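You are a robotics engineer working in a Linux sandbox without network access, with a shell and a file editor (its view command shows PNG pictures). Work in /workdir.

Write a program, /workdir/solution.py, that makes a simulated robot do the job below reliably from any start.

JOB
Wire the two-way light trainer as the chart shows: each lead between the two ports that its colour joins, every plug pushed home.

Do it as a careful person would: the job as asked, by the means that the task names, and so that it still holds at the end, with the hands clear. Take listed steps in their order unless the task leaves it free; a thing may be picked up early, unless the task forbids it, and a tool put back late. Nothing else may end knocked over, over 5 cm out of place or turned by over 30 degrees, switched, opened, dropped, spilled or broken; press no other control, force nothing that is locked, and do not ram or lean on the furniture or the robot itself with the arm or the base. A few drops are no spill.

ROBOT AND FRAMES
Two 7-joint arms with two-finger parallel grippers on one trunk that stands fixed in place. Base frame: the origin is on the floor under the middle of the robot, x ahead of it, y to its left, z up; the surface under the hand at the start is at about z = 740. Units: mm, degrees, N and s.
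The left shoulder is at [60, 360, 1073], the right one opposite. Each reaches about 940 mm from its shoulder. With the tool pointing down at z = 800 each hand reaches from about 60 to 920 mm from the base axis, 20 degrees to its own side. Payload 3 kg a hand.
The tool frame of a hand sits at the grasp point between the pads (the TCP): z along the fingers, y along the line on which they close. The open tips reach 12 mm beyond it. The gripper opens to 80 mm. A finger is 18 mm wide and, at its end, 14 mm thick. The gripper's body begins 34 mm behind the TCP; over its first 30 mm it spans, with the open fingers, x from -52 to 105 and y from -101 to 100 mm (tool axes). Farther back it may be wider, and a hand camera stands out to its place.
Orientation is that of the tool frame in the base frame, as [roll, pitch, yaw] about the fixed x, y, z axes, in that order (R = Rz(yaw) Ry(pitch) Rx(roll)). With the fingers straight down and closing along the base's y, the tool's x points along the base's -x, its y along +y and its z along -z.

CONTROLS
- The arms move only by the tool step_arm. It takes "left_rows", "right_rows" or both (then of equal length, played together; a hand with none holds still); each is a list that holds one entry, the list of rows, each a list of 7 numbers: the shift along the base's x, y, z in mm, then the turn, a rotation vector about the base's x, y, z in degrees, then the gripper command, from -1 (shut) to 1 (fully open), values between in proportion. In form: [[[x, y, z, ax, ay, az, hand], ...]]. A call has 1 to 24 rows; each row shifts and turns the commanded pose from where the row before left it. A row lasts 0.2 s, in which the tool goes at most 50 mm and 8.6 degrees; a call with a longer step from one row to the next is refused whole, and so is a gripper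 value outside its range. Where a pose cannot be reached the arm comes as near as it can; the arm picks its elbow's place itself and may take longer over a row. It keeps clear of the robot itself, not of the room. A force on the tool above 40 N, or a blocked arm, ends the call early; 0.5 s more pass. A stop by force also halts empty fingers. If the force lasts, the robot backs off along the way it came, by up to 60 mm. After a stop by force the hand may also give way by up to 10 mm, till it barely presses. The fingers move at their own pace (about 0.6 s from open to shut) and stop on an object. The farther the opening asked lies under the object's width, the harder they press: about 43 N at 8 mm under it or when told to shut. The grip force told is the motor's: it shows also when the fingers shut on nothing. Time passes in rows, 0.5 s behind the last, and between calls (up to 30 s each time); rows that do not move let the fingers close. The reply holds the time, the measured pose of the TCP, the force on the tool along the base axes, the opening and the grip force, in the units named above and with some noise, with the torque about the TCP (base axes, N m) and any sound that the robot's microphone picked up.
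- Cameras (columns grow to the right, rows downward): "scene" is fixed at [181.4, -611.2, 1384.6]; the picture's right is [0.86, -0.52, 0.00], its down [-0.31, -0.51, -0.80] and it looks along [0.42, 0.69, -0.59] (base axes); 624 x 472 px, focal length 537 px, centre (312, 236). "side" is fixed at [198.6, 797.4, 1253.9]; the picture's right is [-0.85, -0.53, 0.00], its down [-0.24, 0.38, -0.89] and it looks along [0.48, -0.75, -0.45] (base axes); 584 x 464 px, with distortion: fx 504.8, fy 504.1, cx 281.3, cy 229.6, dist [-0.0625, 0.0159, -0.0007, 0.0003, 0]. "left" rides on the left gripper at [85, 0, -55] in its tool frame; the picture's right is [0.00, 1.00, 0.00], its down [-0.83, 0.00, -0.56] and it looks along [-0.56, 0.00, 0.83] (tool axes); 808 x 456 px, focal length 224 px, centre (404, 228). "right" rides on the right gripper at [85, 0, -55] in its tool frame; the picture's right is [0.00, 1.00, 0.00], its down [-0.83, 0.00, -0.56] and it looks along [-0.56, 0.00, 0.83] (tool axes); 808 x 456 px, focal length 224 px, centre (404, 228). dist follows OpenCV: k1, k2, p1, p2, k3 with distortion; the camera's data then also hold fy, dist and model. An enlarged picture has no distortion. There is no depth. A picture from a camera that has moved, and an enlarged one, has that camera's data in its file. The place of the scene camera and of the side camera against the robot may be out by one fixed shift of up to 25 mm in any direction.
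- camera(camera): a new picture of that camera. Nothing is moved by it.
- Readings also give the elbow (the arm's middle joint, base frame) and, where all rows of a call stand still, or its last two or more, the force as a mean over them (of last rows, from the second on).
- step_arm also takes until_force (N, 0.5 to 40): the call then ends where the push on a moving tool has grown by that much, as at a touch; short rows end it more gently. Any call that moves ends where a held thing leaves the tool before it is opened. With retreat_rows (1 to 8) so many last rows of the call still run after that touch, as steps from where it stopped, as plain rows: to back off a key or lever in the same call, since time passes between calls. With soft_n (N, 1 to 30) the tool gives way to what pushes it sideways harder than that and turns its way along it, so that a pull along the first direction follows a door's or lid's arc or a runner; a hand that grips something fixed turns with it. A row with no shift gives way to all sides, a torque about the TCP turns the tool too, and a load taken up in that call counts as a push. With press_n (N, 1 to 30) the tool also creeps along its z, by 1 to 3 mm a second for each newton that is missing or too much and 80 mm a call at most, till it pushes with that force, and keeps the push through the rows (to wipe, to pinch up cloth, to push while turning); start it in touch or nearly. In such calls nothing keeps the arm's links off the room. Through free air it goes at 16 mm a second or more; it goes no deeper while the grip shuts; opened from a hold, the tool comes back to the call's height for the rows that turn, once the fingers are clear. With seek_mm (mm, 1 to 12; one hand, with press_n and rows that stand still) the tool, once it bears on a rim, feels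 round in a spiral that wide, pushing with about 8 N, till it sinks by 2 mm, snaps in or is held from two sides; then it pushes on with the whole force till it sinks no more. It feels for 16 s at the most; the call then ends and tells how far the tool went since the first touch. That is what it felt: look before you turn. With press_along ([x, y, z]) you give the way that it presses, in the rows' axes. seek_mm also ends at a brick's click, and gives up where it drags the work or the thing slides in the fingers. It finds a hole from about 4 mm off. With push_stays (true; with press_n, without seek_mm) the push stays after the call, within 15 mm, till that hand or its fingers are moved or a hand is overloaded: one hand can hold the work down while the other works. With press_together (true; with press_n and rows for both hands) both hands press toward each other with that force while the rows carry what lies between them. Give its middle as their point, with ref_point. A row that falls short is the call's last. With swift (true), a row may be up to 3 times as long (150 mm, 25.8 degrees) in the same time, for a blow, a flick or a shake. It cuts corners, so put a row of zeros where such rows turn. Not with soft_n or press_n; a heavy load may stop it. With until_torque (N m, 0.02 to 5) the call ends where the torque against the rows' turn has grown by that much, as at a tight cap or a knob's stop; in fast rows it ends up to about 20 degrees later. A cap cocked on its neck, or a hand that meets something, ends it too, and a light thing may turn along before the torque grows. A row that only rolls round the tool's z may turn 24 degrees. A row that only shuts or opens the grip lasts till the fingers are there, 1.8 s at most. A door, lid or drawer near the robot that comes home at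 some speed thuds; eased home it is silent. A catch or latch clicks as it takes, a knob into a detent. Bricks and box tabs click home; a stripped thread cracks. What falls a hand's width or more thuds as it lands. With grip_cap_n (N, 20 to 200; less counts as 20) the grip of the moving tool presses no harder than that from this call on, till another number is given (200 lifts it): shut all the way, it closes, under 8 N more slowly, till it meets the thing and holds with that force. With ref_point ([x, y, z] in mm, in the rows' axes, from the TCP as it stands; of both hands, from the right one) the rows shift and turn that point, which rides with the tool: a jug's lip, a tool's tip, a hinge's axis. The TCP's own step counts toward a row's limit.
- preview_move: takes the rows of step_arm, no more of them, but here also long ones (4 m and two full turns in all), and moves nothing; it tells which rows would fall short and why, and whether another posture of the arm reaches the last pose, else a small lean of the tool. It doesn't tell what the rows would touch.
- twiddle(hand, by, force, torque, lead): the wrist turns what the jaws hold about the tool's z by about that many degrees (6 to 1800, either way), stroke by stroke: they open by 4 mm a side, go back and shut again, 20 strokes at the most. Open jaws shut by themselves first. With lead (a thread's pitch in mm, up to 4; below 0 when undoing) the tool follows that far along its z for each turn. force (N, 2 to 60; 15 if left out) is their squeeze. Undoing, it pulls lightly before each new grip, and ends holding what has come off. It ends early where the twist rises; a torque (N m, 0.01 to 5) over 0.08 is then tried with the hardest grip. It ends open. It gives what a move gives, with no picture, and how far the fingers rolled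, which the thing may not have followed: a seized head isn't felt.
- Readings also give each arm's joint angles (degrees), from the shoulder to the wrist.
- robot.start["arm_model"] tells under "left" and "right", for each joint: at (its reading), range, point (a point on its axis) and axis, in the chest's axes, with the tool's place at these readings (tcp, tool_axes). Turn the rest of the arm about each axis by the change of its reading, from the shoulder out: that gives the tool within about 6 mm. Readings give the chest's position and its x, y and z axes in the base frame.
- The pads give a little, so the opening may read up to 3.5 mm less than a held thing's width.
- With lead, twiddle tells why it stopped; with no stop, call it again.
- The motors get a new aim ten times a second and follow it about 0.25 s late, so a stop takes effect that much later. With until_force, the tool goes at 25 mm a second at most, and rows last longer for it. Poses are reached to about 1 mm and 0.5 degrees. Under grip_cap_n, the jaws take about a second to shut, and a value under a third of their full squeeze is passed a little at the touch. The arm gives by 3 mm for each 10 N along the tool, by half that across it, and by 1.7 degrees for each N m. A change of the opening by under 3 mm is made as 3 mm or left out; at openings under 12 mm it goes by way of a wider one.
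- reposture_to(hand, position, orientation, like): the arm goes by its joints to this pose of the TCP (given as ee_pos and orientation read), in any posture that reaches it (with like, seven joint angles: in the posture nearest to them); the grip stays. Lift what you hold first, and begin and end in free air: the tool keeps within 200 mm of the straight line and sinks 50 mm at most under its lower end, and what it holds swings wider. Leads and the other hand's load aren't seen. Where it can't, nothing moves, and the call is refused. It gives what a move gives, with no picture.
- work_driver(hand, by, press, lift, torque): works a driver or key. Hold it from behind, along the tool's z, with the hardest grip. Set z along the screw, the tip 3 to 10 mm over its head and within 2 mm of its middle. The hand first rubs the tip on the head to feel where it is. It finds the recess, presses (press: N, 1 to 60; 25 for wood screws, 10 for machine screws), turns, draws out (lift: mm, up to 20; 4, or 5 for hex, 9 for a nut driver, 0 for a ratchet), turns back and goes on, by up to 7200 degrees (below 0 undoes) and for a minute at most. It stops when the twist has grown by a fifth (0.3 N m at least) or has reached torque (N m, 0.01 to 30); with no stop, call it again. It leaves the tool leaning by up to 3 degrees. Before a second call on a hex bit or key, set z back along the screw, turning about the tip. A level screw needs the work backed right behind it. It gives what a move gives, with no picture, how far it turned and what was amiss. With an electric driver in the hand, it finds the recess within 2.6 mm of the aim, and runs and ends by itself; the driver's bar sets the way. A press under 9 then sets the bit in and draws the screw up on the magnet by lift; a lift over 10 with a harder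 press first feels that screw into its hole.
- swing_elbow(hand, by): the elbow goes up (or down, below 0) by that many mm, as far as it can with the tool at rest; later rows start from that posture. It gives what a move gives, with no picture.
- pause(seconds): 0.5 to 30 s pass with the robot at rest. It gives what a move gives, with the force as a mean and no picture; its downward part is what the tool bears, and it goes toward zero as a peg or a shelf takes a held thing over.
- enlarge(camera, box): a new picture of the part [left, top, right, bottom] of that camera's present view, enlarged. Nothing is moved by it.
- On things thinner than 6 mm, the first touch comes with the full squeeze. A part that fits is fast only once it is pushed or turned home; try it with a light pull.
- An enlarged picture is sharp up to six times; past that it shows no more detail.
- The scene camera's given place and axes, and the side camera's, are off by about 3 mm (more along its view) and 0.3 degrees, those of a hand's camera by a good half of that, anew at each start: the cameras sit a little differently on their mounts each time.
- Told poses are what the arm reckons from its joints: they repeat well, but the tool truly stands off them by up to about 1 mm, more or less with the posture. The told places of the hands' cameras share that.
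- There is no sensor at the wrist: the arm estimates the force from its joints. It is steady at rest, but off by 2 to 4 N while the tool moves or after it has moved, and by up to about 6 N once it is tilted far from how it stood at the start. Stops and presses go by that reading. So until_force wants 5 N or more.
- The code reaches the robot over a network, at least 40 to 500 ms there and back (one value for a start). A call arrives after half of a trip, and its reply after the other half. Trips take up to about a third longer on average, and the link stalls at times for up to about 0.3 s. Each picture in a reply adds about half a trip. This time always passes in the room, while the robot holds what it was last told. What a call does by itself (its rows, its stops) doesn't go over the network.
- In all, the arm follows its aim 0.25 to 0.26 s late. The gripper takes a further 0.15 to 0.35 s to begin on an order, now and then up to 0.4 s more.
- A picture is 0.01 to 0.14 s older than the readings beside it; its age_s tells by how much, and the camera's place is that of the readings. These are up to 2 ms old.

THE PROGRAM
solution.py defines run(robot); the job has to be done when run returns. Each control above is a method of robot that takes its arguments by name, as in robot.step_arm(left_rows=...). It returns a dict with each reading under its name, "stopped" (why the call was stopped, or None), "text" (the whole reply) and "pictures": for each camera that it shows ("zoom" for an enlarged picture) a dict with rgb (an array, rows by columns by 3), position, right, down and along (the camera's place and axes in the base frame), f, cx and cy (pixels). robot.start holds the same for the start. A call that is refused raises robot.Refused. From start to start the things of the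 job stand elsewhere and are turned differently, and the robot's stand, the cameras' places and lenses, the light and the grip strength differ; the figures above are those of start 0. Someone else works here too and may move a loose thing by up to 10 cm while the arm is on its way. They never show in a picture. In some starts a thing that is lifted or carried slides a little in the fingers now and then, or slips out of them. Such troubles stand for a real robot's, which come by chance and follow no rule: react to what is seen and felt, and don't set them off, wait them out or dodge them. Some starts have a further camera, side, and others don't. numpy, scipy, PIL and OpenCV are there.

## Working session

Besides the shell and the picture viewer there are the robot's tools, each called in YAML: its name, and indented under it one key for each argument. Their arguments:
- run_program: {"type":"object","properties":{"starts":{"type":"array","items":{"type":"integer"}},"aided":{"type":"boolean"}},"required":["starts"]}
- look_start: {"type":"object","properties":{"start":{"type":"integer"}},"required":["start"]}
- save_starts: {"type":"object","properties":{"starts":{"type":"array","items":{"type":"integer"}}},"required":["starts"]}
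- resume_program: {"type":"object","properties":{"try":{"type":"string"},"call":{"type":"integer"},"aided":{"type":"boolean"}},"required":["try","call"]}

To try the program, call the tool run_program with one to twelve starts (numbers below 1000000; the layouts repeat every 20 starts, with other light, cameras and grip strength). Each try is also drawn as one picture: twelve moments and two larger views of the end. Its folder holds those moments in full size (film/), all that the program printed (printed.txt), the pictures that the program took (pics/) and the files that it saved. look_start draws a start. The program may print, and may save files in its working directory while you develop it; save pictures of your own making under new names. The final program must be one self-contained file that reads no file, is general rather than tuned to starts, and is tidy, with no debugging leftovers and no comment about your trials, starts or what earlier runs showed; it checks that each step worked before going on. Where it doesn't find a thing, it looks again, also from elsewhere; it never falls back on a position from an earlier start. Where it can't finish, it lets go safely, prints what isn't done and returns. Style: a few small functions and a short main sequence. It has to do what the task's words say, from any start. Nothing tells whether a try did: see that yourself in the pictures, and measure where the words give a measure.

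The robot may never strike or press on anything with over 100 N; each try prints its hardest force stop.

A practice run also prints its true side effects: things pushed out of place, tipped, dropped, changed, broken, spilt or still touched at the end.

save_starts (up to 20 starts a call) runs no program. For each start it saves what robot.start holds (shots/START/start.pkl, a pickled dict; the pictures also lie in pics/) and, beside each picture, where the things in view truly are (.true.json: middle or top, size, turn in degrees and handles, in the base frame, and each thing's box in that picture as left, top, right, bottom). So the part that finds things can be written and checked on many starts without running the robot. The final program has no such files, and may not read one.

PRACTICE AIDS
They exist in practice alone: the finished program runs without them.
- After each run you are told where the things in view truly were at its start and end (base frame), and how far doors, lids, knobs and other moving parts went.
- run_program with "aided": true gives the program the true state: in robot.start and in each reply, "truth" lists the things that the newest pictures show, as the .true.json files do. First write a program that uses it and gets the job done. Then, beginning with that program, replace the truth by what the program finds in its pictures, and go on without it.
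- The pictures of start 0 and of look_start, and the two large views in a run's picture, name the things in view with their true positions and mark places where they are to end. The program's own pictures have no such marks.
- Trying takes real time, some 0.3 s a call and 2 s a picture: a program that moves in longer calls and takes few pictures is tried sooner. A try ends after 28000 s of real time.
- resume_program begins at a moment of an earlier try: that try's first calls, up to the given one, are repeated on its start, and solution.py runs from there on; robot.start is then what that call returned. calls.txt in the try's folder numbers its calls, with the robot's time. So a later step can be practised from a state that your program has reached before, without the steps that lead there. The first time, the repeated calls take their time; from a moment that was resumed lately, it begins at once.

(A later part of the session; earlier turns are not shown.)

```bash
cd /workdir && cat src/a_base.py src/b_find.py
```

```text
"""Wires the two-way light trainer as its chart shows.

A lead is walked from its rack to its ports one plug at a time, so that its other plug always
stands in a hole.  Everything is measured with the hand cameras.
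"""
import contextlib
import functools
import heapq
import itertools
from collections import namedtuple

import cv2
import numpy as np
from scipy import ndimage
from scipy.optimize import least_squares, linear_sum_assignment
from scipy.spatial import cKDTree
from scipy.spatial.transform import Rotation as Rot

UP = np.array([0.0, 0.0, 1.0])
TABLE_Z = 740.0

# The trainer: its ports in its own frame (x away from the robot, y to the left).
PORT_NAMES = ['SUPPLY L', 'SUPPLY N', 'SUPPLY E', 'LAMP N', 'LAMP E', 'LAMP L', 'UPSTAIRS L1',
              'UPSTAIRS L2', 'UPSTAIRS COM', 'FUSE IN', 'FUSE OUT', 'METER IN', 'METER OUT',
              'DOWNSTAIRS L1', 'DOWNSTAIRS L2', 'DOWNSTAIRS COM']
PORTS = np.array([(55, y) for y in (148, 112, 76, 36, 0, -36, -76, -112, -148)]
                 + [(-55, y) for y in (132, 92, 20, -20, -76, -112, -148)], float)
PORT_RADIUS = 7.5
PANEL_HEIGHT = 40.0
FACE = ((-82, 138), (-170, 170))

# A rack: its top and its holes in its own frame.
RACK_SIZE = np.array([305.0, 170.0])
RACK_HOLES = np.array([(x, y) for x in (-127.5, -42.5, 42.5, 127.5) for y in (-65, 65)])
RACK_HEIGHT = 22.0

# The chart: an A3 sheet that leans back and shows the ports as dots.
CHART_SCALE = 1.135
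CHART_HALF_WIDTH = 210.0

# The hand, in its own frame.
FINGERTIP = np.array([0.0, 0.0, 12.0])
FREE_SIGHT = np.array([-0.35, 0.0, 0.94])
WRIST_ANGLES = np.arange(-195.0, 106.0, 12.0)
MAX_STRETCH = 712.0
TRAVEL_Z = 985.0


class Trouble(Exception):
    """A step did not work."""


class Snagged(Exception):
    """A lead hangs on a hand, which therefore has to stay where it is."""


def unit(v):
    return v / np.linalg.norm(v, axis=-1, keepdims=True)


def turn2(angle):
    return np.array([[np.cos(angle), -np.sin(angle)], [np.sin(angle), np.cos(angle)]])


def wrap(degrees):
    return (degrees + 180) % 360 - 180


def bearing(v):
    return np.degrees(np.arctan2(v[..., 1], v[..., 0]))


def at_height(xy, z):
    xy = np.asarray(xy, float)[..., :2]
    return np.concatenate([xy, np.full(xy.shape[:-1] + (1,), float(z))], axis=-1)


def heading(yaw):
    yaw = np.radians(yaw)
    return np.stack([np.cos(yaw), np.sin(yaw), 0 * yaw], axis=-1)


def tool_axes(yaw, lean):
    """A hand's axes as rows: fingers down, the camera looking towards `yaw`, its side raised by `lean`."""
    yaw, lean = np.broadcast_arrays(yaw, np.radians(lean))
    back, cos, sin = -heading(yaw), np.cos(lean)[..., None], np.sin(lean)[..., None]
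    return np.stack([cos * back + sin * UP, heading(yaw + 90), sin * back - cos * UP], axis=-2)


def attitude(yaw, lean=0.0):
    return Rot.from_matrix(tool_axes(yaw, lean).T)


def lattice(*ranges):
    """All combinations of values from (half width, step) ranges round zero."""
    axes = [np.arange(-round(half / step), round(half / step) + 1) * step for half, step in ranges]
    return np.stack(np.meshgrid(*axes, indexing='ij'), axis=-1).reshape(-1, len(axes))


def placed(points, pose):
    """Points of a level thing in the base frame, for its pose: x, y, z of its top and its turn."""
    return at_height(points @ turn2(pose[3]).T + pose[:2], pose[2])


def tint(rgb, white):
    """A colour as three numbers that change little with the light."""
    red, green, blue = np.moveaxis(np.log(150 * rgb / white + 4), -1, 0)
    return np.stack([red - green, green - blue, 0.6 * np.maximum.reduce([red, green, blue])], axis=-1)


class View:
    """A picture with its camera's place in the base frame."""

    def __init__(self, picture, mount=np.zeros(6), pixels=True):
        self.picture = picture
        self.rgb = np.asarray(picture['rgb'], np.float32) if pixels else None
        told = np.array([picture['right'], picture['down'], picture['along']], float)
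        self.axes = Rot.from_rotvec(mount[3:], degrees=True).as_matrix() @ told
        self.origin = np.asarray(picture['position'], float) + mount[:3] @ told
        self.f = picture['f']
        self.centre = np.array([picture['cx'], picture['cy']], float)

    def project(self, points):
        v = (np.asarray(points, float) - self.origin) @ self.axes.T
        return self.centre + self.f * v[..., :2] / np.maximum(v[..., 2:], 1e-3)

    def rays(self, pixels):
        v = (np.asarray(pixels, float) - self.centre) / self.f
        return unit(v @ self.axes[:2] + self.axes[2])

    def on_level(self, pixels, z):
        rays = self.rays(pixels)
        return self.origin + rays * (z - self.origin[2]) / rays[..., 2:]

    def read(self, pixels, image=None):
        """Interpolated picture values; NaN outside the picture."""
        image = self.rgb if image is None else image
        flat = np.clip(np.reshape(pixels, (-1, 2)) - 0.5, -9, 9999).astype(np.float32)
        count = len(flat)
        grid = np.pad(flat, ((0, -count % 256), (0, 0))).reshape(-1, 256, 2)
        values = cv2.remap(image, grid, None, cv2.INTER_LINEAR, borderValue=(np.nan,) * 4)
        return values.reshape(grid.shape[0] * 256, -1)[:count].reshape(
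            np.shape(pixels)[:-1] + image.shape[2:])

    def sample(self, points, image=None):
        return self.read(self.project(points), image)

    def from_above(self, low, high, z, step=1.0):
        """The level z as a map: index [i, j] lies at low + step * (i, j)."""
        grid = np.mgrid[low[0]:high[0]:step, low[1]:high[1]:step].transpose(1, 2, 0)
        return self.sample(at_height(grid, z))


class Hand:
    """One arm with its gripper and camera."""

    def __init__(self, robot, name):
        self.robot, self.name = robot, name
        self.side = 1 if name == 'left' else -1
        self.shoulder = np.add(robot.start['arm_model'][name]['point'][0], robot.start['chest position'])
        self.mount = np.zeros(6)
        self.white = np.ones(3)
        self.opening = 80.0
        self.heard = ''
        self.take(robot.start)
        picture, inward = robot.start['pictures'][name], self.rot.inv().apply
        self.camera = {key: inward(picture[key]) for key in ('right', 'down', 'along')}  # in the hand's own frame
        self.camera['position'] = inward(picture['position'] - self.pos)
        self.eye = self.own(View(picture))

    def take(self, reply):
        self.reply = reply
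        self.heard += reply.get('heard') or ''
        self.pos = np.array(reply[self.name + '_ee_pos'], float)
        self.rot = Rot.from_euler('xyz', reply[self.name + '_orientation'], degrees=True)
        self.force = np.array(reply[self.name + '_contact_force'], float)
        self.width = reply[self.name + '_grip_width']
        self.joints = reply[self.name + '_joint angles']

    def own(self, view):
        """One of its camera's views, in the hand's own frame."""
        return View({**view.picture, **self.camera}, self.mount)

    def yaw_for(self, pos, wrist):
        """The yaw at `pos` for that angle of the last joint."""
        return bearing(pos - self.shoulder) + self.side * wrist

    @property
    def yaw(self):
        """The present yaw, counted so that the wrist can turn straight on to any other."""
        middle = self.yaw_for(self.pos, np.mean(WRIST_ANGLES))
        return middle + wrap(bearing(self.rot.apply([0, 1, 0])) - 90 - middle)

    @property
    def lean(self):
        return np.degrees(np.arcsin(self.rot.apply([1, 0, 0])[2]))

    def stretch(self, pos, pointing):
        """How far the wrist is from the shoulder with the fingers there, pointing that way."""
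        arm = pos - 210 * pointing - self.shoulder
        along = (arm * pointing).sum(axis=-1)
        return np.hypot(along, np.linalg.norm(arm - along[..., None] * pointing, axis=-1) - 88)

    def within_reach(self, pos, rot):
        """That pose, drawn in towards the shoulder if the arm would not reach it."""
        excess = max(self.stretch(pos, rot.apply(UP)) - MAX_STRETCH, 0)
        return pos - 1.1 * excess * unit(at_height(pos - self.shoulder, 0)), rot

    def play(self, steps, **options):
        """Plays rows of shift and turn; False if the arm was stopped on the way."""
        rows = [[float(v) for v in step] + [self.opening / 40 - 1] for step in steps]
        for first in range(0, len(rows), 24):
            self.take(self.robot.step_arm(**{self.name + '_rows': [rows[first:first + 24]]}, **options))
            if self.reply['stopped']:
                return False
        return True

    def follow(self, poses, stride=40.0, **options):
        steps, pos, rot = [], self.pos, self.rot
        for next_pos, next_rot in poses:
            step = np.r_[next_pos - pos, (next_rot * rot.inv()).as_rotvec(degrees=True)]
            count = int(max(np.linalg.norm(step[:3]) / stride, np.linalg.norm(step[3:]) / 8.4)) + 1
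            steps += [step / count] * count
            pos, rot = np.asarray(next_pos, float), next_rot
        return self.play(steps, **options)

    def go(self, pos, rot=None, **options):
        return self.follow([(pos, self.rot if rot is None else rot)], **options)

    def travel(self, pos, yaw, lean=0.0):
        """Goes to a pose over the leads: up, across and down.  False if it did not get there."""
        first = np.r_[self.pos[:2], max(self.pos[2], TRAVEL_Z), self.yaw, self.lean]
        last = np.r_[pos[:2], max(pos[2], TRAVEL_Z), yaw, lean]
        count = int(max(np.linalg.norm((last - first)[:3]) / 45, np.linalg.norm((last - first)[3:]) / 8.2)) + 1
        poses = [(q[:3], attitude(*q[3:])) for q in np.linspace(first, last, count + 1)] + [(pos, attitude(yaw, lean))]
        self.follow([self.within_reach(*pose) for pose in poses], stride=46)
        return self.is_at(*poses[-1])

    def straighten(self):
        """Undoes the twist that the upper arm gathers as the hand turns to and fro."""
        if abs(self.joints[2]) < 25:
            return
        self.go(*self.within_reach(at_height(self.pos, 1070), self.rot))
        outward = bearing(self.pos - self.shoulder)
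        like = [-self.side * outward, 20, 0, 110, 0, 50, self.side * (self.yaw - outward)]
        try:
            self.take(self.robot.reposture_to(hand=self.name, position=self.pos.tolist(), like=[float(v) for v in like],
                                              orientation=self.rot.as_euler('xyz', degrees=True).tolist()))
        except self.robot.Refused as refusal:
            dlog('note', 'refused', refusal)
        dlog('straight', np.array(self.joints), self.reply['stopped'])

    def is_at(self, pos, rot):
        return np.linalg.norm(self.pos - pos) < 12 and (self.rot * rot.inv()).magnitude() < 0.05

    def glide(self, points, force):
        """Goes through the points slowly; False if it met that force on the way."""
        return self.follow([self.within_reach(point, self.rot) for point in points], stride=10, until_force=force)

    def creep(self, points, force):
        """The same more slowly still, so that it stops before a taut lead draws a plug."""
        return self.follow([self.within_reach(point, self.rot) for point in points], stride=2.4, until_force=force)

    def press(self, poses, force):
        """Goes through the poses in small steps while it presses down with that force."""
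        return self.follow([(self.pos, self.rot)] * 3 + poses, stride=1.6, press_n=force, press_along=[0, 0, -1])

    def grip(self, opening):
        self.opening = opening
        self.play([np.zeros(6)])

    def rest(self, seconds):
        self.take(self.robot.pause(seconds=seconds))

    def box_round(self, target, height):
        """The part of the camera's picture that shows `height` mm at `target`."""
        spot = self.rot.inv().apply(target - self.pos)
        size = np.array(self.eye.rgb.shape[1::-1])
        part = size * min(1.0, self.eye.f * height / np.linalg.norm(spot - self.eye.origin) / size[1])
        corner = np.clip(self.eye.project(spot) - part / 2, 0, size - part)
        return [int(v) for v in (*corner, *(corner + part))]

    def look(self, box=None):
        reply = self.robot.camera(camera=self.name) if box is None else self.robot.enlarge(camera=self.name, box=box)
        self.heard += reply.get('heard') or ''
        place = self.pos + self.rot.apply(self.camera['position'])  # so that sight and motion share one frame
        return View({**reply['pictures'][self.name if box is None else 'zoom'], 'position': place}, self.mount)

    def look_from(self, target, yaw, lean, distance, height):
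        """Brings `target` into the part of the picture that the fingers leave free, and looks."""
        self.travel(target - attitude(yaw, lean).apply(self.eye.origin + distance * FREE_SIGHT), yaw, lean)
        return self.look(self.box_round(target, height))


# ---------------------------------------------------------------- the trainer

def find_discs(view, low, high, z):
    """Middles of the dark discs of a port's size on the level z."""
    grey = view.from_above(low, high, z).mean(axis=2)
    seen = ndimage.minimum_filter(np.isfinite(grey), 23)
    grey = np.nan_to_num(grey)
    radius = np.hypot(*np.mgrid[-12:13, -12:13])
    mask = ((radius > 3.5) & (radius < 11.5)).astype(np.float32)
    pattern = np.clip((radius - PORT_RADIUS) / 2, -0.5, 0.5)
    pattern = ((pattern - np.average(pattern, weights=mask)) * mask).astype(np.float32)
    mean = cv2.filter2D(grey, -1, mask / mask.sum())
    spread = np.maximum(cv2.filter2D(grey ** 2, -1, mask / mask.sum()) - mean ** 2, 0)
    spread += 4 + (0.05 * mean) ** 2
    score = seen * cv2.filter2D(grey, -1, pattern) / np.sqrt(spread * mask.sum() * (pattern ** 2).sum())
    return np.argwhere((score == ndimage.maximum_filter(score, 11)) & (score > 0.6)) + np.asarray(low)


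def match_ports(spots, scales=(0.97, 1.03), max_turn=1.0, slack=4.0):
    """The best fit of the port pattern to the spots: score, middle, and scale and turn as one number."""
    model, found = PORTS @ [1, 1j], spots @ [1, 1j]
    a, b = np.nonzero(np.triu(np.abs(model[:, None] - model) > 100))
    i, j = np.nonzero(~np.eye(len(found), dtype=bool))
    ratio = (found[j] - found[i])[:, None] / (model[b] - model[a])
    pair, ports = np.nonzero((np.abs(ratio) > scales[0]) & (np.abs(ratio) < scales[1])
                             & (np.abs(np.angle(ratio)) < max_turn))
    if not len(pair):
        return 0, None, None
    ratio = ratio[pair, ports]
    middle = found[i[pair]] - ratio * model[a[ports]]
    laid = middle[:, None] + ratio[:, None] * model
    miss = cKDTree(spots).query(np.stack([laid.real, laid.imag], axis=-1))[0] / np.abs(ratio)[:, None]
    score = (1 - np.minimum(miss / slack, 1) ** 2).sum(axis=1)
    best = score.argmax()
    return score[best], middle[best], ratio[best]


def measure_port(view, place, least=22):
    """The pixel of the middle of the port within 3 mm of `place`; None unless `least` of 36 points of its rim show."""
    angles = np.linspace(0, 2 * np.pi, 36, endpoint=False)
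    spokes = np.c_[np.cos(angles), np.sin(angles), 0 * angles]
    radii = np.arange(3.5, 11.6, 0.2)
    place = np.array(place, float)
    for _ in range(2):
        grey = view.sample(place + spokes[:, None] * radii[:, None]).mean(axis=2)
        rise = ndimage.gaussian_filter1d(np.log(np.nan_to_num(grey, nan=0) + 10), 2, axis=1, order=1)
        peak = rise[:, 1:-1].argmax(axis=1) + 1
        before, top, after = (rise[np.arange(len(peak)), peak + k] for k in (-1, 0, 1))
        edge = radii[peak] + 0.1 * np.clip((before - after) / (before - 2 * top + after - 1e-9), -1, 1)
        clear = (top > 0.025) & np.isfinite(grey).all(axis=1)
        if clear.sum() < 20:
            return None
        fit = least_squares(lambda q: (spokes[:, :2] @ q[:2] + q[2] - edge)[clear], [0, 0, PORT_RADIUS],
                            loss='cauchy', f_scale=0.2)
        place[:2] += fit.x[:2]
    if (np.abs(fit.fun) < 0.35).sum() < least or abs(fit.x[2] - PORT_RADIUS) > 0.6:
        return None
    return view.project(place)


def sight_ports(view, pose):
    """Which ports the view shows, and at which pixels."""
    pixels = {i: measure_port(view, place) for i, place in enumerate(placed(PORTS, pose))}
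    seen = [i for i, pixel in pixels.items() if pixel is not None]
    return seen, np.array([pixels[i] for i in seen]).reshape(-1, 2)


def search_trainer(view, z):
    """The trainer's rough pose, from anywhere in the view; None if it is not there."""
    low, high = view.origin[:2] - 450, view.origin[:2] + 450
    score, middle, ratio = match_ports(find_discs(view, low, high, z))
    return np.array([middle.real, middle.imag, z, np.angle(ratio)]) if score > 7.5 else None


def calibrate(sightings, pose):
    """One camera's mounting error and the trainer's pose, from views taken from several sides."""
    def misses(q):
        out = [q[:3] / 6, q[3:6] / 0.6, [(q[8] - pose[2]) / 15]]
        for view, seen, pixels in sightings:
            places = placed(PORTS, q[6:])[seen]
            out.append((View(view.picture, q[:6], False).on_level(pixels, q[8]) - places)[:, :2].ravel())
        return np.concatenate(out)

    fit = least_squares(misses, np.r_[np.zeros(6), pose], loss='soft_l1')
    return fit.x[:6], fit.x[6:], np.std(fit.fun[7:])


def face_print(view, pose, margin=0):
    """The lines and letters on the trainer's face as a map in its frame, if it stood at that pose."""
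    grid = np.mgrid[[slice(low - margin, high + margin + 1) for low, high in FACE]].transpose(1, 2, 0)
    grey = np.log(view.sample(placed(grid, pose)).mean(axis=2) + 15)
    return np.clip(np.nan_to_num(cv2.GaussianBlur(grey, (0, 0), 2.5) - cv2.GaussianBlur(grey, (0, 0), 0.8)), -0.1, 0.1)


def follow_trainer(view, face, pose, reach):
    """The trainer's likeliest pose within `reach` mm of that one, by the print on its face: score, pose."""
    def match(turn, margin):
        turned = pose + [0, 0, 0, turn]
        scores = cv2.matchTemplate(face_print(view, turned, margin), face, cv2.TM_CCORR_NORMED)
        scores = cv2.resize(scores, None, fx=5, fy=5, interpolation=cv2.INTER_CUBIC) if margin < 5 else scores
        spot = (np.array(np.unravel_index(scores.argmax(), scores.shape)) + 0.5) / len(scores) - 0.5
        return scores.max(), np.r_[placed(spot * (2 * margin + 1), turned), turned[3]]

    for margin, turns in ((reach, lattice((reach / 250, 0.015))), (4, lattice((0.012, 0.002)))):
        score, pose = max((match(turn, margin) for turn in turns[:, 0]), key=lambda found: found[0])
    dlog('follow', pose, score)
    return score, pose


def panel_white(view, pose):
    """The colour that the trainer's face has in this camera."""
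    return np.nanmedian(view.sample(placed(lattice((90, 6), (150, 6)), pose)), axis=0)


# ---------------------------------------------------------------- the racks and the chart

def find_rack(view, near):
    """The pose of the wooden rack that lies near that point; None if there is none."""
    warmth = np.log(cv2.GaussianBlur(view.rgb, (0, 0), 1) + 8) @ np.float32([1, 0, -1])
    along = np.linspace(-0.9, 0.9, 10)
    rim = np.array([p for end in (-1, 1) for t in along for p in ((t, end), (end, t))])
    outward = np.trunc(rim)
    best = np.array([near[0], near[1], 0.0])
    for gap, ranges in ((7, ((130, 6), (100, 6), (0.4, 0.04))), (3, ((6, 1), (6, 1), (0.04, 0.008))),
                        (1.5, ((1.5, 0.25), (1.5, 0.25), (0.008, 0.002)))):
        trials = best + lattice(*ranges)
        steps = 0
        for side in (-1, 1):
            points = (rim * RACK_SIZE / 2 + side * gap * outward) @ [1, 1j]
            points = (trials[:, :2] @ [1, 1j])[:, None] + np.exp(1j * trials[:, 2:]) * points
            steps = steps - side * view.sample(at_height(np.dstack([points.real, points.imag]), near[2]), warmth)
        score = np.clip(np.nan_to_num(steps), -0.2, 0.6).mean(axis=1)
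        best = trials[score.argmax()]
    dlog('rack', best, score.max())
    return np.array([best[0], best[1], near[2], best[2]]) if score.max() > 0.17 else None


def measure_hole(view, place):
    """Where the view shows a rack's hole, within 4 mm of `place`; that place itself unless the hole shows whole."""
    grey = view.from_above(place[:2] - 7, place[:2] + 7, place[2], 0.25).mean(axis=2)
    dark = np.argwhere(grey < 0.45 * np.median(grey)) * 0.25 - 7
    whole = 190 < len(dark) < 360 and dark.std(axis=0).max() < 1.35
    return place + at_height(dark.mean(axis=0), 0) if whole else place


def plug_colour(view, foot):
    """The colour of the plug that stands with its foot there."""
    points = foot + lattice((2, 2), (2, 2), (10, 2)) + 18 * UP
    return np.median(view.sample(points), axis=0)


def chart_dots(pose):
    """The chart's dots in the base frame, for the place of their middle and the sheet's three angles."""
    flat = CHART_SCALE * np.c_[0 * PORTS[:, 0], PORTS[:, 1], PORTS[:, 0]]
    return pose[:3] + Rot.from_euler('ZYX', pose[3:], degrees=True).apply(flat)


def find_chart(view, guess):
    """The chart's pose and the tints of its dots.  The tints are None unless every dot is seen."""
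    pitch = view.f / np.linalg.norm(guess - view.origin) * CHART_SCALE  # pixels for a mm of the trainer
    radius = 6.5 * pitch
    ink = cv2.GaussianBlur(np.log(view.rgb.min(axis=2) + 10), (0, 0), 1)
    ink = cv2.morphologyEx(ink, cv2.MORPH_CLOSE,
                           cv2.getStructuringElement(cv2.MORPH_ELLIPSE, (2 * int(0.6 * radius) + 1,) * 2))
    blob = cv2.GaussianBlur(ink, (0, 0), 1.2 * radius) - cv2.GaussianBlur(ink, (0, 0), 0.6 * radius)
    spots = np.argwhere((blob == ndimage.maximum_filter(blob, int(2 * radius))) & (blob > 0.1)) + 0.5
    score, middle, ratio = match_ports(spots, (0.7 * pitch, 1.4 * pitch), max_turn=0.3, slack=14)
    if score < 11:
        return None, None
    laid, spots = middle + ratio * (PORTS @ [1, 1j]), spots[:, ::-1]
    pixels, pose = np.c_[laid.imag, laid.real], np.r_[guess, 0, 30, 0]
    for _ in range(2):
        found = spots[cKDTree(spots).query(pixels)[1]]
        pose = least_squares(lambda q: (view.project(chart_dots(q)) - found).ravel(), pose, loss='soft_l1').x
        pixels = view.project(chart_dots(pose))
    dlog('chart', score, pose, np.abs(pixels - found).max())
    if np.abs(pixels - found).max() > 0.4 * radius:
        return pose, None
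    colours = np.median(view.read(pixels[:, None] + lattice((0.4, 0.2), (0.4, 0.2)) * radius), axis=1)
    paper = np.percentile(view.read(pixels[:, None] + lattice((3, 0.5), (3, 0.5)) * radius), 75, axis=1)
    return pose, tint(colours, paper)


def pair_up(tints):
    """Pairs the chart's dots by colour; None if that is in doubt."""
    apart = np.linalg.norm(tints[:, None] - tints, axis=-1) + 99 * np.eye(len(tints))
    mate = apart.argmin(axis=1)
    if (mate[mate] != np.arange(len(mate))).any():
        return None
    return [(dot, int(other)) for dot, other in enumerate(mate) if dot < other]
```

```bash
cd /workdir && cat src/c_plug.py src/e_survey.py
```

```text
# ---------------------------------------------------------------- a plug's pose from its outline

PIN = 18.0          # the pin's length; a plug's foot is where the pin leaves its barrel
PLUG_HEIGHT = 40.0  # from its foot to where the cable leaves it
GRIP_HEIGHT = 29.0  # the grasp point above the foot
PIVOT = np.array([0.0, 0.0, 6.0])  # about where a plug swings between the pads, in the hand's frame


def contour(start, end, count):
    """Points of a plug's outline and their neighbours, as (height above foot, radius, angle)."""
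    steps = (np.arange(count)[:, None] + 0.5) / count
    points = np.stack([np.add(start, np.subtract(end, start) * (steps + k * 0.01)) for k in (0, 1)])
    return np.concatenate([points, points * [1, 1, -1]], axis=1)


FOOT_LINE = np.concatenate([contour((0, 6, 0), (0, 6, 86), 9), contour((0, 6, 86), (4, 6, 86), 3),
                            contour((6, 5.5, 86), (13, 5.5, 86), 5)], axis=1)
SIDE_LINE = contour((13, 5.5, 86), (28, 5.5, 86), 8)
PORT_LINE = contour((0, PORT_RADIUS, 0), (0, PORT_RADIUS, 110), 11)
TIP_LINE = np.concatenate([contour((-18, 0.6, 0), (-18, 0.6, 32), 1), contour((-18, 0.6, 32), (-16, 2, 32), 2),
                           contour((-16, 2, 32), (-16, 2, 88), 3), contour((-16, 2, 88), (-14, 2, 88), 2)], axis=1)
PIN_LINE = contour((-15, 2, 88), (-11, 2, 88), 4)
PAST_LINE = contour((-23, 2, 88), (-19.5, 2, 88), 4)
STILL = (0, 1)


def edge_map(view, blur):
    """Per pixel, the tensor of the colour contrast across any direction."""
    grey = view.rgb.mean(axis=2)
    smooth = cv2.GaussianBlur(2.2 * view.rgb - 1.2 * grey[..., None], (0, 0), blur)
    level = cv2.GaussianBlur(grey, (0, 0), 6 * blur)[..., None] + 25
    down, right = (g * blur / level for g in np.gradient(smooth, axis=(0, 1)))
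    return np.dstack([(right * right).mean(axis=2), (right * down).mean(axis=2), (down * down).mean(axis=2)])


def still_edges(views, blur):
    """The edges that all the views have in common."""
    maps = np.array([edge_map(view, blur) for view in views])
    weakest = (maps[..., 0] + maps[..., 2]).argmin(axis=0)
    return np.take_along_axis(maps, weakest[None, ..., None], axis=0)[0]


def trace(view, line, foot, axis):
    """Pixels and normals of an outline for plugs with the given feet and axes."""
    foot, axis = np.broadcast_arrays(foot, axis)
    across = unit(np.cross(axis, view.origin - foot))
    frame = np.stack([axis, np.cross(across, axis), across], axis=-2)
    height, radius, angle = line.reshape(-1, 3).T
    local = np.c_[height, radius * np.cos(np.radians(angle)), radius * np.sin(np.radians(angle))]
    pixels, beside = np.split(view.project(foot[..., None, :] + local @ frame), 2, axis=-2)
    return pixels, unit(beside - pixels)[..., ::-1] * [1, -1]


def edge_strength(view, edges, line, foot, axis, half=0.08):
    """For each point of an outline, how well it lies on an edge: 0 to 1, and a half at the contrast `half`."""
    pixels, normals = trace(view, line, foot, axis)
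    xx, xy, yy = np.moveaxis(np.nan_to_num(view.read(pixels, edges)), -1, 0)
    nx, ny = np.moveaxis(normals, -1, 0)
    contrast = np.sqrt(np.maximum(xx * nx * nx + 2 * xy * nx * ny + yy * ny * ny, 0))
    return contrast / (contrast + half)


def edge_score(view, edges, line, foot, axis):
    return edge_strength(view, edges, line, foot, axis).mean(axis=-1)


def find_standing_plug(view, foot):
    """The foot of the plug that stands near that place, and how clearly it shows."""
    edges = edge_map(view, 1.8)
    q = np.zeros(4)
    for ranges in (((7, 0.4), (7, 0.4), STILL, STILL), ((0.8, 0.2), (0.8, 0.2), (0.09, 0.015), (0.09, 0.015))):
        trials = q + lattice(*ranges)
        feet, axes = foot + at_height(trials[:, :2], 0), unit(at_height(trials[:, 2:], 1))
        score = edge_score(view, edges, FOOT_LINE, feet, axes) + 0.3 * edge_score(view, edges, SIDE_LINE, feet, axes)
        best = score.argmax()
        q = trials[best]
    return feet[best], score[best] / 1.3


def seat_gap(view, port):
    """How far the foot of the plug in that port stands above it; None if the view does not show that."""
    edges = edge_map(view, 1.0)
    places = port + at_height(lattice((1.6, 0.2), (1.6, 0.2)), 0)
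    gaps = np.arange(-0.4, 9, 0.2)
    rim = edge_score(view, edges, PORT_LINE, places, UP)
    foot = edge_score(view, edges, FOOT_LINE, places + gaps[:, None, None] * UP, UP)
    gap, place = np.unravel_index((foot + rim).argmax(), foot.shape)
    dlog('gap', gaps[gap], foot[gap, place], rim[place], places[place] - port)
    return gaps[gap] if min(foot[gap, place], rim[place]) > 0.45 else None


def swung(swing):
    """In a hand's frame: the axis of a plug whose tip is swung towards the camera, and its side that faces it."""
    cos, sin = np.cos(np.radians(swing)), np.sin(np.radians(swing))
    return np.stack([-sin, 0 * sin, -cos], axis=-1), np.stack([cos, 0 * sin, -sin], axis=-1)


class HeldPlugFit:
    """Fits a plug's pose between the fingers, in the hand's frame, given where it was last known to be.

    The views are of the same part of the hand's picture, so the plug stands still in them.
    A pose is the nearest point of the foot's rim, which the picture pins best (across the view,
    along it and along the closing line), the swing and a small lean towards one finger.
    """

    def __init__(self, views, foot, swing):
        self.view = views[-1]
        self.coarse, self.fine = still_edges(views, 2.2), still_edges(views, 1.2)
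        self.each = [edge_map(view, 1.2) for view in views]
        axis, front = swung(swing)
        self.arm = (PIVOT - foot) @ axis
        self.pivot, self.rim = foot + self.arm * axis, foot + 6 * front
        sight = unit(self.rim - self.view.origin)
        self.shifts = np.array([unit(np.cross([0, 1, 0], sight)), sight, [0, 1, 0]])
        self.best = np.array([0, 0, 0, swing, 0.0])
        self.quality = self.fit_barrel()
        self.fit_pin()
        self.fit_distance()
        self.foot, axis = self.pose(self.best)
        self.tip, self.swing = self.foot - PIN * axis, self.best[3]

    def pose(self, q):
        axis, front = swung(q[..., 3])
        return self.rim + q[..., :3] @ self.shifts - 6 * front, unit(axis + np.radians(q[..., 4:]) * [0, 1, 0])

    def oddness(self, foot, axis):
        """How unlikely a pose is: a plug swings between the pads easily, but seldom slides."""
        slide = ((self.pivot - foot) * axis).sum(axis=-1) - self.arm
        aside = np.cross(self.pivot - foot, axis)[..., 1]
        return np.log1p(slide ** 2) + 1.5 * np.log1p((aside / 2.5) ** 2)

    def improve(self, score, *ranges):
        return self.choose(score, self.best + lattice(*ranges))

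    def choose(self, score, trials):
        scores = score(*self.pose(trials))
        self.best = trials[scores.argmax()]
        return scores.max()

    def outline(self, edges, doubt=0.0):
        return lambda foot, axis: edge_score(self.view, edges, FOOT_LINE, foot, axis) - doubt * self.oddness(foot, axis)

    def fit_barrel(self):
        trials = lattice((16, 0.4), (21, 3), (1.6, 0.4), (16, 8), STILL)
        reach = self.rim + trials[:, :3] @ self.shifts - self.pivot
        length = np.maximum(np.hypot(reach[:, 0], reach[:, 2]), 6)
        trials[:, 3] += np.degrees(np.arctan2(reach[:, 0], reach[:, 2]) - np.arcsin(6 / length))
        self.choose(self.outline(self.coarse, 0.008), trials[(abs(length - self.arm) < 14) & (abs(trials[:, 3] - 10) < 56)])
        self.improve(self.outline(self.coarse, 0.008), (0.6, 0.2), (4, 1), (0.4, 0.2), (9, 3), (2, 2))
        return self.improve(self.outline(self.fine), (0.2, 0.05), (2, 0.5), (0.2, 0.05), (2, 2), STILL)

    def fit_pin(self):
        def score(foot, axis):
            tip, side, past = (np.array([edge_strength(self.view, edges, line, foot, axis, 0.03) for edges in self.each])
                               for line in (TIP_LINE, PIN_LINE, PAST_LINE))
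            common = np.sqrt(tip.mean(axis=0) * tip.min(axis=0)).mean(axis=-1)
            ends = side.mean(axis=0).mean(axis=-1) - past.min(axis=0).mean(axis=-1)
            return common + 0.4 * ends + 0.5 * self.outline(self.coarse, 0.04)(foot, axis)

        self.improve(score, STILL, STILL, STILL, (20, 0.5), (3, 0.75))
        self.improve(self.outline(self.fine), (0.3, 0.05), (1, 0.5), (0.3, 0.05), STILL, STILL)
        self.improve(score, STILL, STILL, STILL, (2, 0.25), (1, 0.25))

    def fit_distance(self):
        """The barrel's width tells its distance only roughly, so the likelier pose along the line of sight is taken."""
        steps = np.arange(-8, 8.01, 0.1)
        trials = self.best + steps[:, None] * np.r_[unit(self.shifts @ (self.pose(self.best)[0] - self.view.origin)), 0, 0]
        self.choose(lambda foot, axis: -self.oddness(foot, axis) - (steps / 3.5) ** 2, trials)


# ---------------------------------------------------------------- a plug in any pose

BODY_LINE = np.concatenate([contour((1, 4, 90), (31, 4, 90), 5), contour((36, 0.5, 90), (56, 0.5, 90), 4)], axis=1)
BESIDE_LINE = np.concatenate([contour((0, 7.5, 90), (32, 7.5, 90), 3), contour((32, 7.5, 100), (32, 7.5, 145), 3),
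                              contour((-1, 7.5, 0), (-1, 7.5, 60), 5), contour((-14, 1, 90), (-24, 1, 90), 2)], axis=1)
BARREL_LINE = np.concatenate([contour((0, 6, 0), (0, 6, 90), 6), contour((0, 6, 90), (4, 6, 90), 1),
                              contour((7, 5.5, 90), (26, 5.5, 90), 5), contour((28, 5.9, 90), (32, 5.9, 90), 1),
                              contour((32, 5.8, 90), (32, 5.8, 140), 5), contour((38, 2.8, 90), (40, 2.5, 90), 1)], axis=1)
MIDDLE = 16.0  # the barrel's middle above the foot
GLOW = np.array([0.05, 0.07, -0.08])  # what the rack's wood adds to a plug's tint
BACKGROUNDS = (((0.16, 0.26, 2.85), (0.07, 0.09, 0.4)),     # the tint of wood, and its spread
               ((-0.1, -0.1, 2.8), (0.2, 0.2, 0.22)),       # the table and the trainer's face
               ((-0.25, -0.28, 2.2), (0.11, 0.11, 0.25)))   # the trainer's sides


def likeness(view, white, colour, others):
    """Per pixel, from 0 to 1, how likely it shows a lead of that tint rather than another lead or what lies behind."""
    def near(centre, spread):
        return np.exp(-0.5 * np.square((seen - centre) / spread).sum(axis=-1))

    seen = tint(cv2.GaussianBlur(view.rgb, (0, 0), 1), white)
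    own = near(colour - GLOW, 0.3)
    rest = sum(near(other - GLOW, 0.2) for other in others) + 3 * sum(near(*model) for model in BACKGROUNDS)
    return (own / (own + rest + 0.05)).astype(np.float32)


class PlugSearch:
    """Finds a plug of some tint, however it lies or hangs, in one view or several.

    A pose is the barrel's middle and its axis; `oddness` tells how unlikely poses are.
    """

    def __init__(self, views, white, colour, others, oddness):
        self.views, self.oddness = views, oddness
        self.likes = [likeness(view, white, colour, others) for view in views]
        self.edges = [[edge_map(view, blur) for view in views] for blur in (2.4, 1.2)]

    def match(self, feet, axes, fine):
        """How well poses fit.  The fine score leaves out the barrel's own colour, which would favour a smaller one."""
        scores = []
        for view, like, edges in zip(self.views, self.likes, self.edges[fine]):
            body, beside = (np.nan_to_num(view.read(trace(view, line, feet, axes)[0], like), nan=0.2).mean(axis=-1)
                            for line in (BODY_LINE, BESIDE_LINE))
            outline = edge_score(view, edges, BARREL_LINE, feet, axes)
            sideways = np.linalg.norm(np.cross(axes, unit(feet - view.origin)), axis=-1)
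            scores.append(outline - 0.6 * beside if fine else (body - 1.5 * beside) * (0.1 + outline + np.minimum(sideways, 0.5)))
        return np.mean(scores, axis=0)

    def best(self, middles, axes, fine=False):
        """Of these poses, the one that fits best: its score, the barrel's middle, and its axis."""
        middles, axes = (part.reshape(-1, 3) for part in np.broadcast_arrays(middles, unit(axes)))
        scores = self.match(middles - MIDDLE * axes, axes, fine) - self.oddness(middles, axes)
        return scores.max(), middles[scores.argmax()], axes[scores.argmax()]

    def refine(self, middle, axis, fine):
        sight = unit(middle - self.views[0].origin)
        across = unit(np.cross(sight, axis))
        for step in (0.5, 0.4, 0.3, 0.2, 0.1) if fine else (1.5, 0.8):
            q = step * lattice((2, 1), (2, 1), (24, 8), (0.12, 0.06), (0.12, 0.06))
            fit = self.best(middle + q[:, :3] @ [across, np.cross(across, sight), sight],
                            axis + q[:, 3:] @ [across, np.cross(across, axis)], fine)
            _, middle, axis = fit
        return fit

    def find(self, grid):
        """The same, near the places of a grid that are not NaN."""
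        solid = 0
        for view, like in zip(self.views, self.likes):
            scale = view.f / np.linalg.norm(np.nanmean(grid, axis=(0, 1, 2)) - view.origin)
            barrels = ndimage.minimum_filter(like - ndimage.grey_opening(like, int(22 * scale)), int(6 * scale))
            solid = solid + np.sqrt(np.nan_to_num(view.sample(np.nan_to_num(grid), barrels)))
        solid = ndimage.gaussian_filter(solid, 1) * np.isfinite(grid[..., 0])
        peaks = np.argsort(-solid * (solid == ndimage.maximum_filter(solid, 7)), axis=None)[:12]
        axes = lattice(*[(1, 0.125)] * 3)
        axes = unit(axes[(np.abs(axes).max(axis=1) > 0.99) & (axes[:, 2] > -0.3)])
        starts = []
        for peak in grid.reshape(-1, 3)[peaks]:
            likely = axes[self.oddness(peak, axes) < self.oddness(peak, axes).min() + 0.3]
            starts += [self.best(peak + np.arange(-15, 16, 3)[:, None, None] * likely, likely)]
        fits = [self.refine(*start[1:], False) for start in sorted(starts, key=lambda fit: -fit[0])[:5]]
        score, middle, axis = max(fits, key=lambda fit: fit[0])
        return (score, *self.refine(middle, axis, True)[1:])


# ---------------------------------------------------------------- the survey

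def park(hand):
    spot = np.array([430.0, hand.side * 430.0, 1060.0])
    if np.linalg.norm(hand.pos - spot) > 20:
        hand.travel(spot, 0.0)


def call_up(bench, hand):
    """Gets the other hand out of this one's way."""
    for other in bench.hands:
        if other is not hand:
            park(other)


def glimpse_trainer(robot, hands):
    """The trainer's rough pose, from where the hands are or from higher up."""
    def views():
        for hand in hands:
            yield View(robot.start['pictures'][hand.name])
        for x, hand in itertools.product((480.0, 620.0), hands):
            hand.travel(np.array([x, hand.side * 120.0, 1080.0]), 0.0, 10.0)
            yield hand.look()
            park(hand)

    for view in views():
        pose = search_trainer(view, TABLE_Z + PANEL_HEIGHT)
        if pose is not None:
            return pose
    raise Trouble('the trainer was not found')


def measure_trainer(hand, pose):
    """Looks at the trainer from several sides, which gives how the camera sits, its pose and the print on its face."""
    target = pose[:3] + [-20, 45 * hand.side, 0]
    sightings = []
    for turn, lean in ((0, -18), (50, 15), (110, -5), (165, 18)):
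        dtag('cal')
        view = hand.look_from(target, -hand.side * turn, lean, 250, 330)
        rough = search_trainer(view, pose[2])
        if rough is not None:
            sightings.append((view, *sight_ports(view, rough)))
            hand.white = panel_white(view, rough)
    sightings = [sighting for sighting in sightings if len(sighting[1]) >= 6]
    if len(sightings) < 3:
        raise Trouble('the trainer was not seen clearly')
    hand.mount, pose, error = calibrate(sightings, pose)
    dlog('cal', hand.name, hand.mount, pose, error, [len(s[1]) for s in sightings])
    if error > 0.8:
        raise Trouble('the views of the trainer do not agree')
    return pose, [face_print(View(view.picture, hand.mount), pose) for view, _, _ in sightings]


def survey_rack(hand, trainer):
    """The pose of the rack on this hand's side, and the tint of each of its leads."""
    near = trainer[:3] + [40, 300 * hand.side, RACK_HEIGHT - PANEL_HEIGHT]
    for distance in (320, 420, 320, 360):
        dtag('rack')
        view = hand.look_from(near, -hand.side * 90, 20, distance, 300)
        rack = find_rack(view, near)
        if rack is not None and (np.abs(rack[:2] - near[:2]) < (90, 45)).all():
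            colours = [plug_colour(view, foot) for foot in placed(RACK_HOLES, rack)]
            if np.isfinite(colours).all():
                return rack, tint(np.reshape(colours, (-1, 2, 3)).mean(axis=1), hand.white)
        near = near if rack is None else rack[:3]
    raise Trouble('the %s rack was not found' % hand.name)


def read_chart(hand, trainer):
    """The chart's pose, the pairs of ports that it joins, and each pair's tint."""
    pose = None
    for aside, yaw, lean in ((0, 0, -27), (-110, 0, -20), (110, -20, -24), (0, 20, -24), (0, 0, -33)):
        dtag('chart')
        guess = trainer[:3] + [310, aside, 50] if pose is None else pose[:3]
        pose, tints = find_chart(hand.look_from(guess, yaw, lean, 400, 480 if pose is None else 360), guess)
        pairs = None if tints is None else pair_up(tints)
        if pairs:
            return pose, pairs, np.array([tints[list(pair)].mean(axis=0) for pair in pairs])
    raise Trouble('the chart could not be read')


def survey(robot, hands):
    trainer = glimpse_trainer(robot, hands)
    prints, racks, tints = [], [], []
    park(hands[1])
    for hand in hands:
        pose, seen = measure_trainer(hand, trainer)
        trainer, prints = (pose if hand is hands[0] else (trainer + pose) / 2), prints + seen
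        if hand is hands[0]:
            chart, pairs, inks = read_chart(hand, trainer)
        rack, rack_tints = survey_rack(hand, trainer)
        racks.append(rack)
        tints.extend(rack_tints)
        park(hand)
    apart = np.linalg.norm(inks[:, None] - np.array(tints), axis=-1)
    leads = [Lead(pairs[pair], (len(PORTS) + 2 * row, len(PORTS) + 2 * row + 1), tints[row])
             for pair, row in zip(*linear_sum_assignment(apart ** 2))]
    dlog('leads', np.array([(min(lead.holes) - 16) // 2 for lead in leads]), pairs, apart[linear_sum_assignment(apart ** 2)])
    return Bench(hands, trainer, np.median(prints, axis=0), racks, chart, leads)


def look_again(bench):
    """Finds the trainer and the racks anew."""
    for side, hand in enumerate(bench.hands):
        call_up(bench, hand)
        dtag('again')
        bench.track(hand.look_from(bench.trainer[:3], 0, 5, 330, 420))
        bench.racks[side] = survey_rack(hand, bench.trainer)[0]
```

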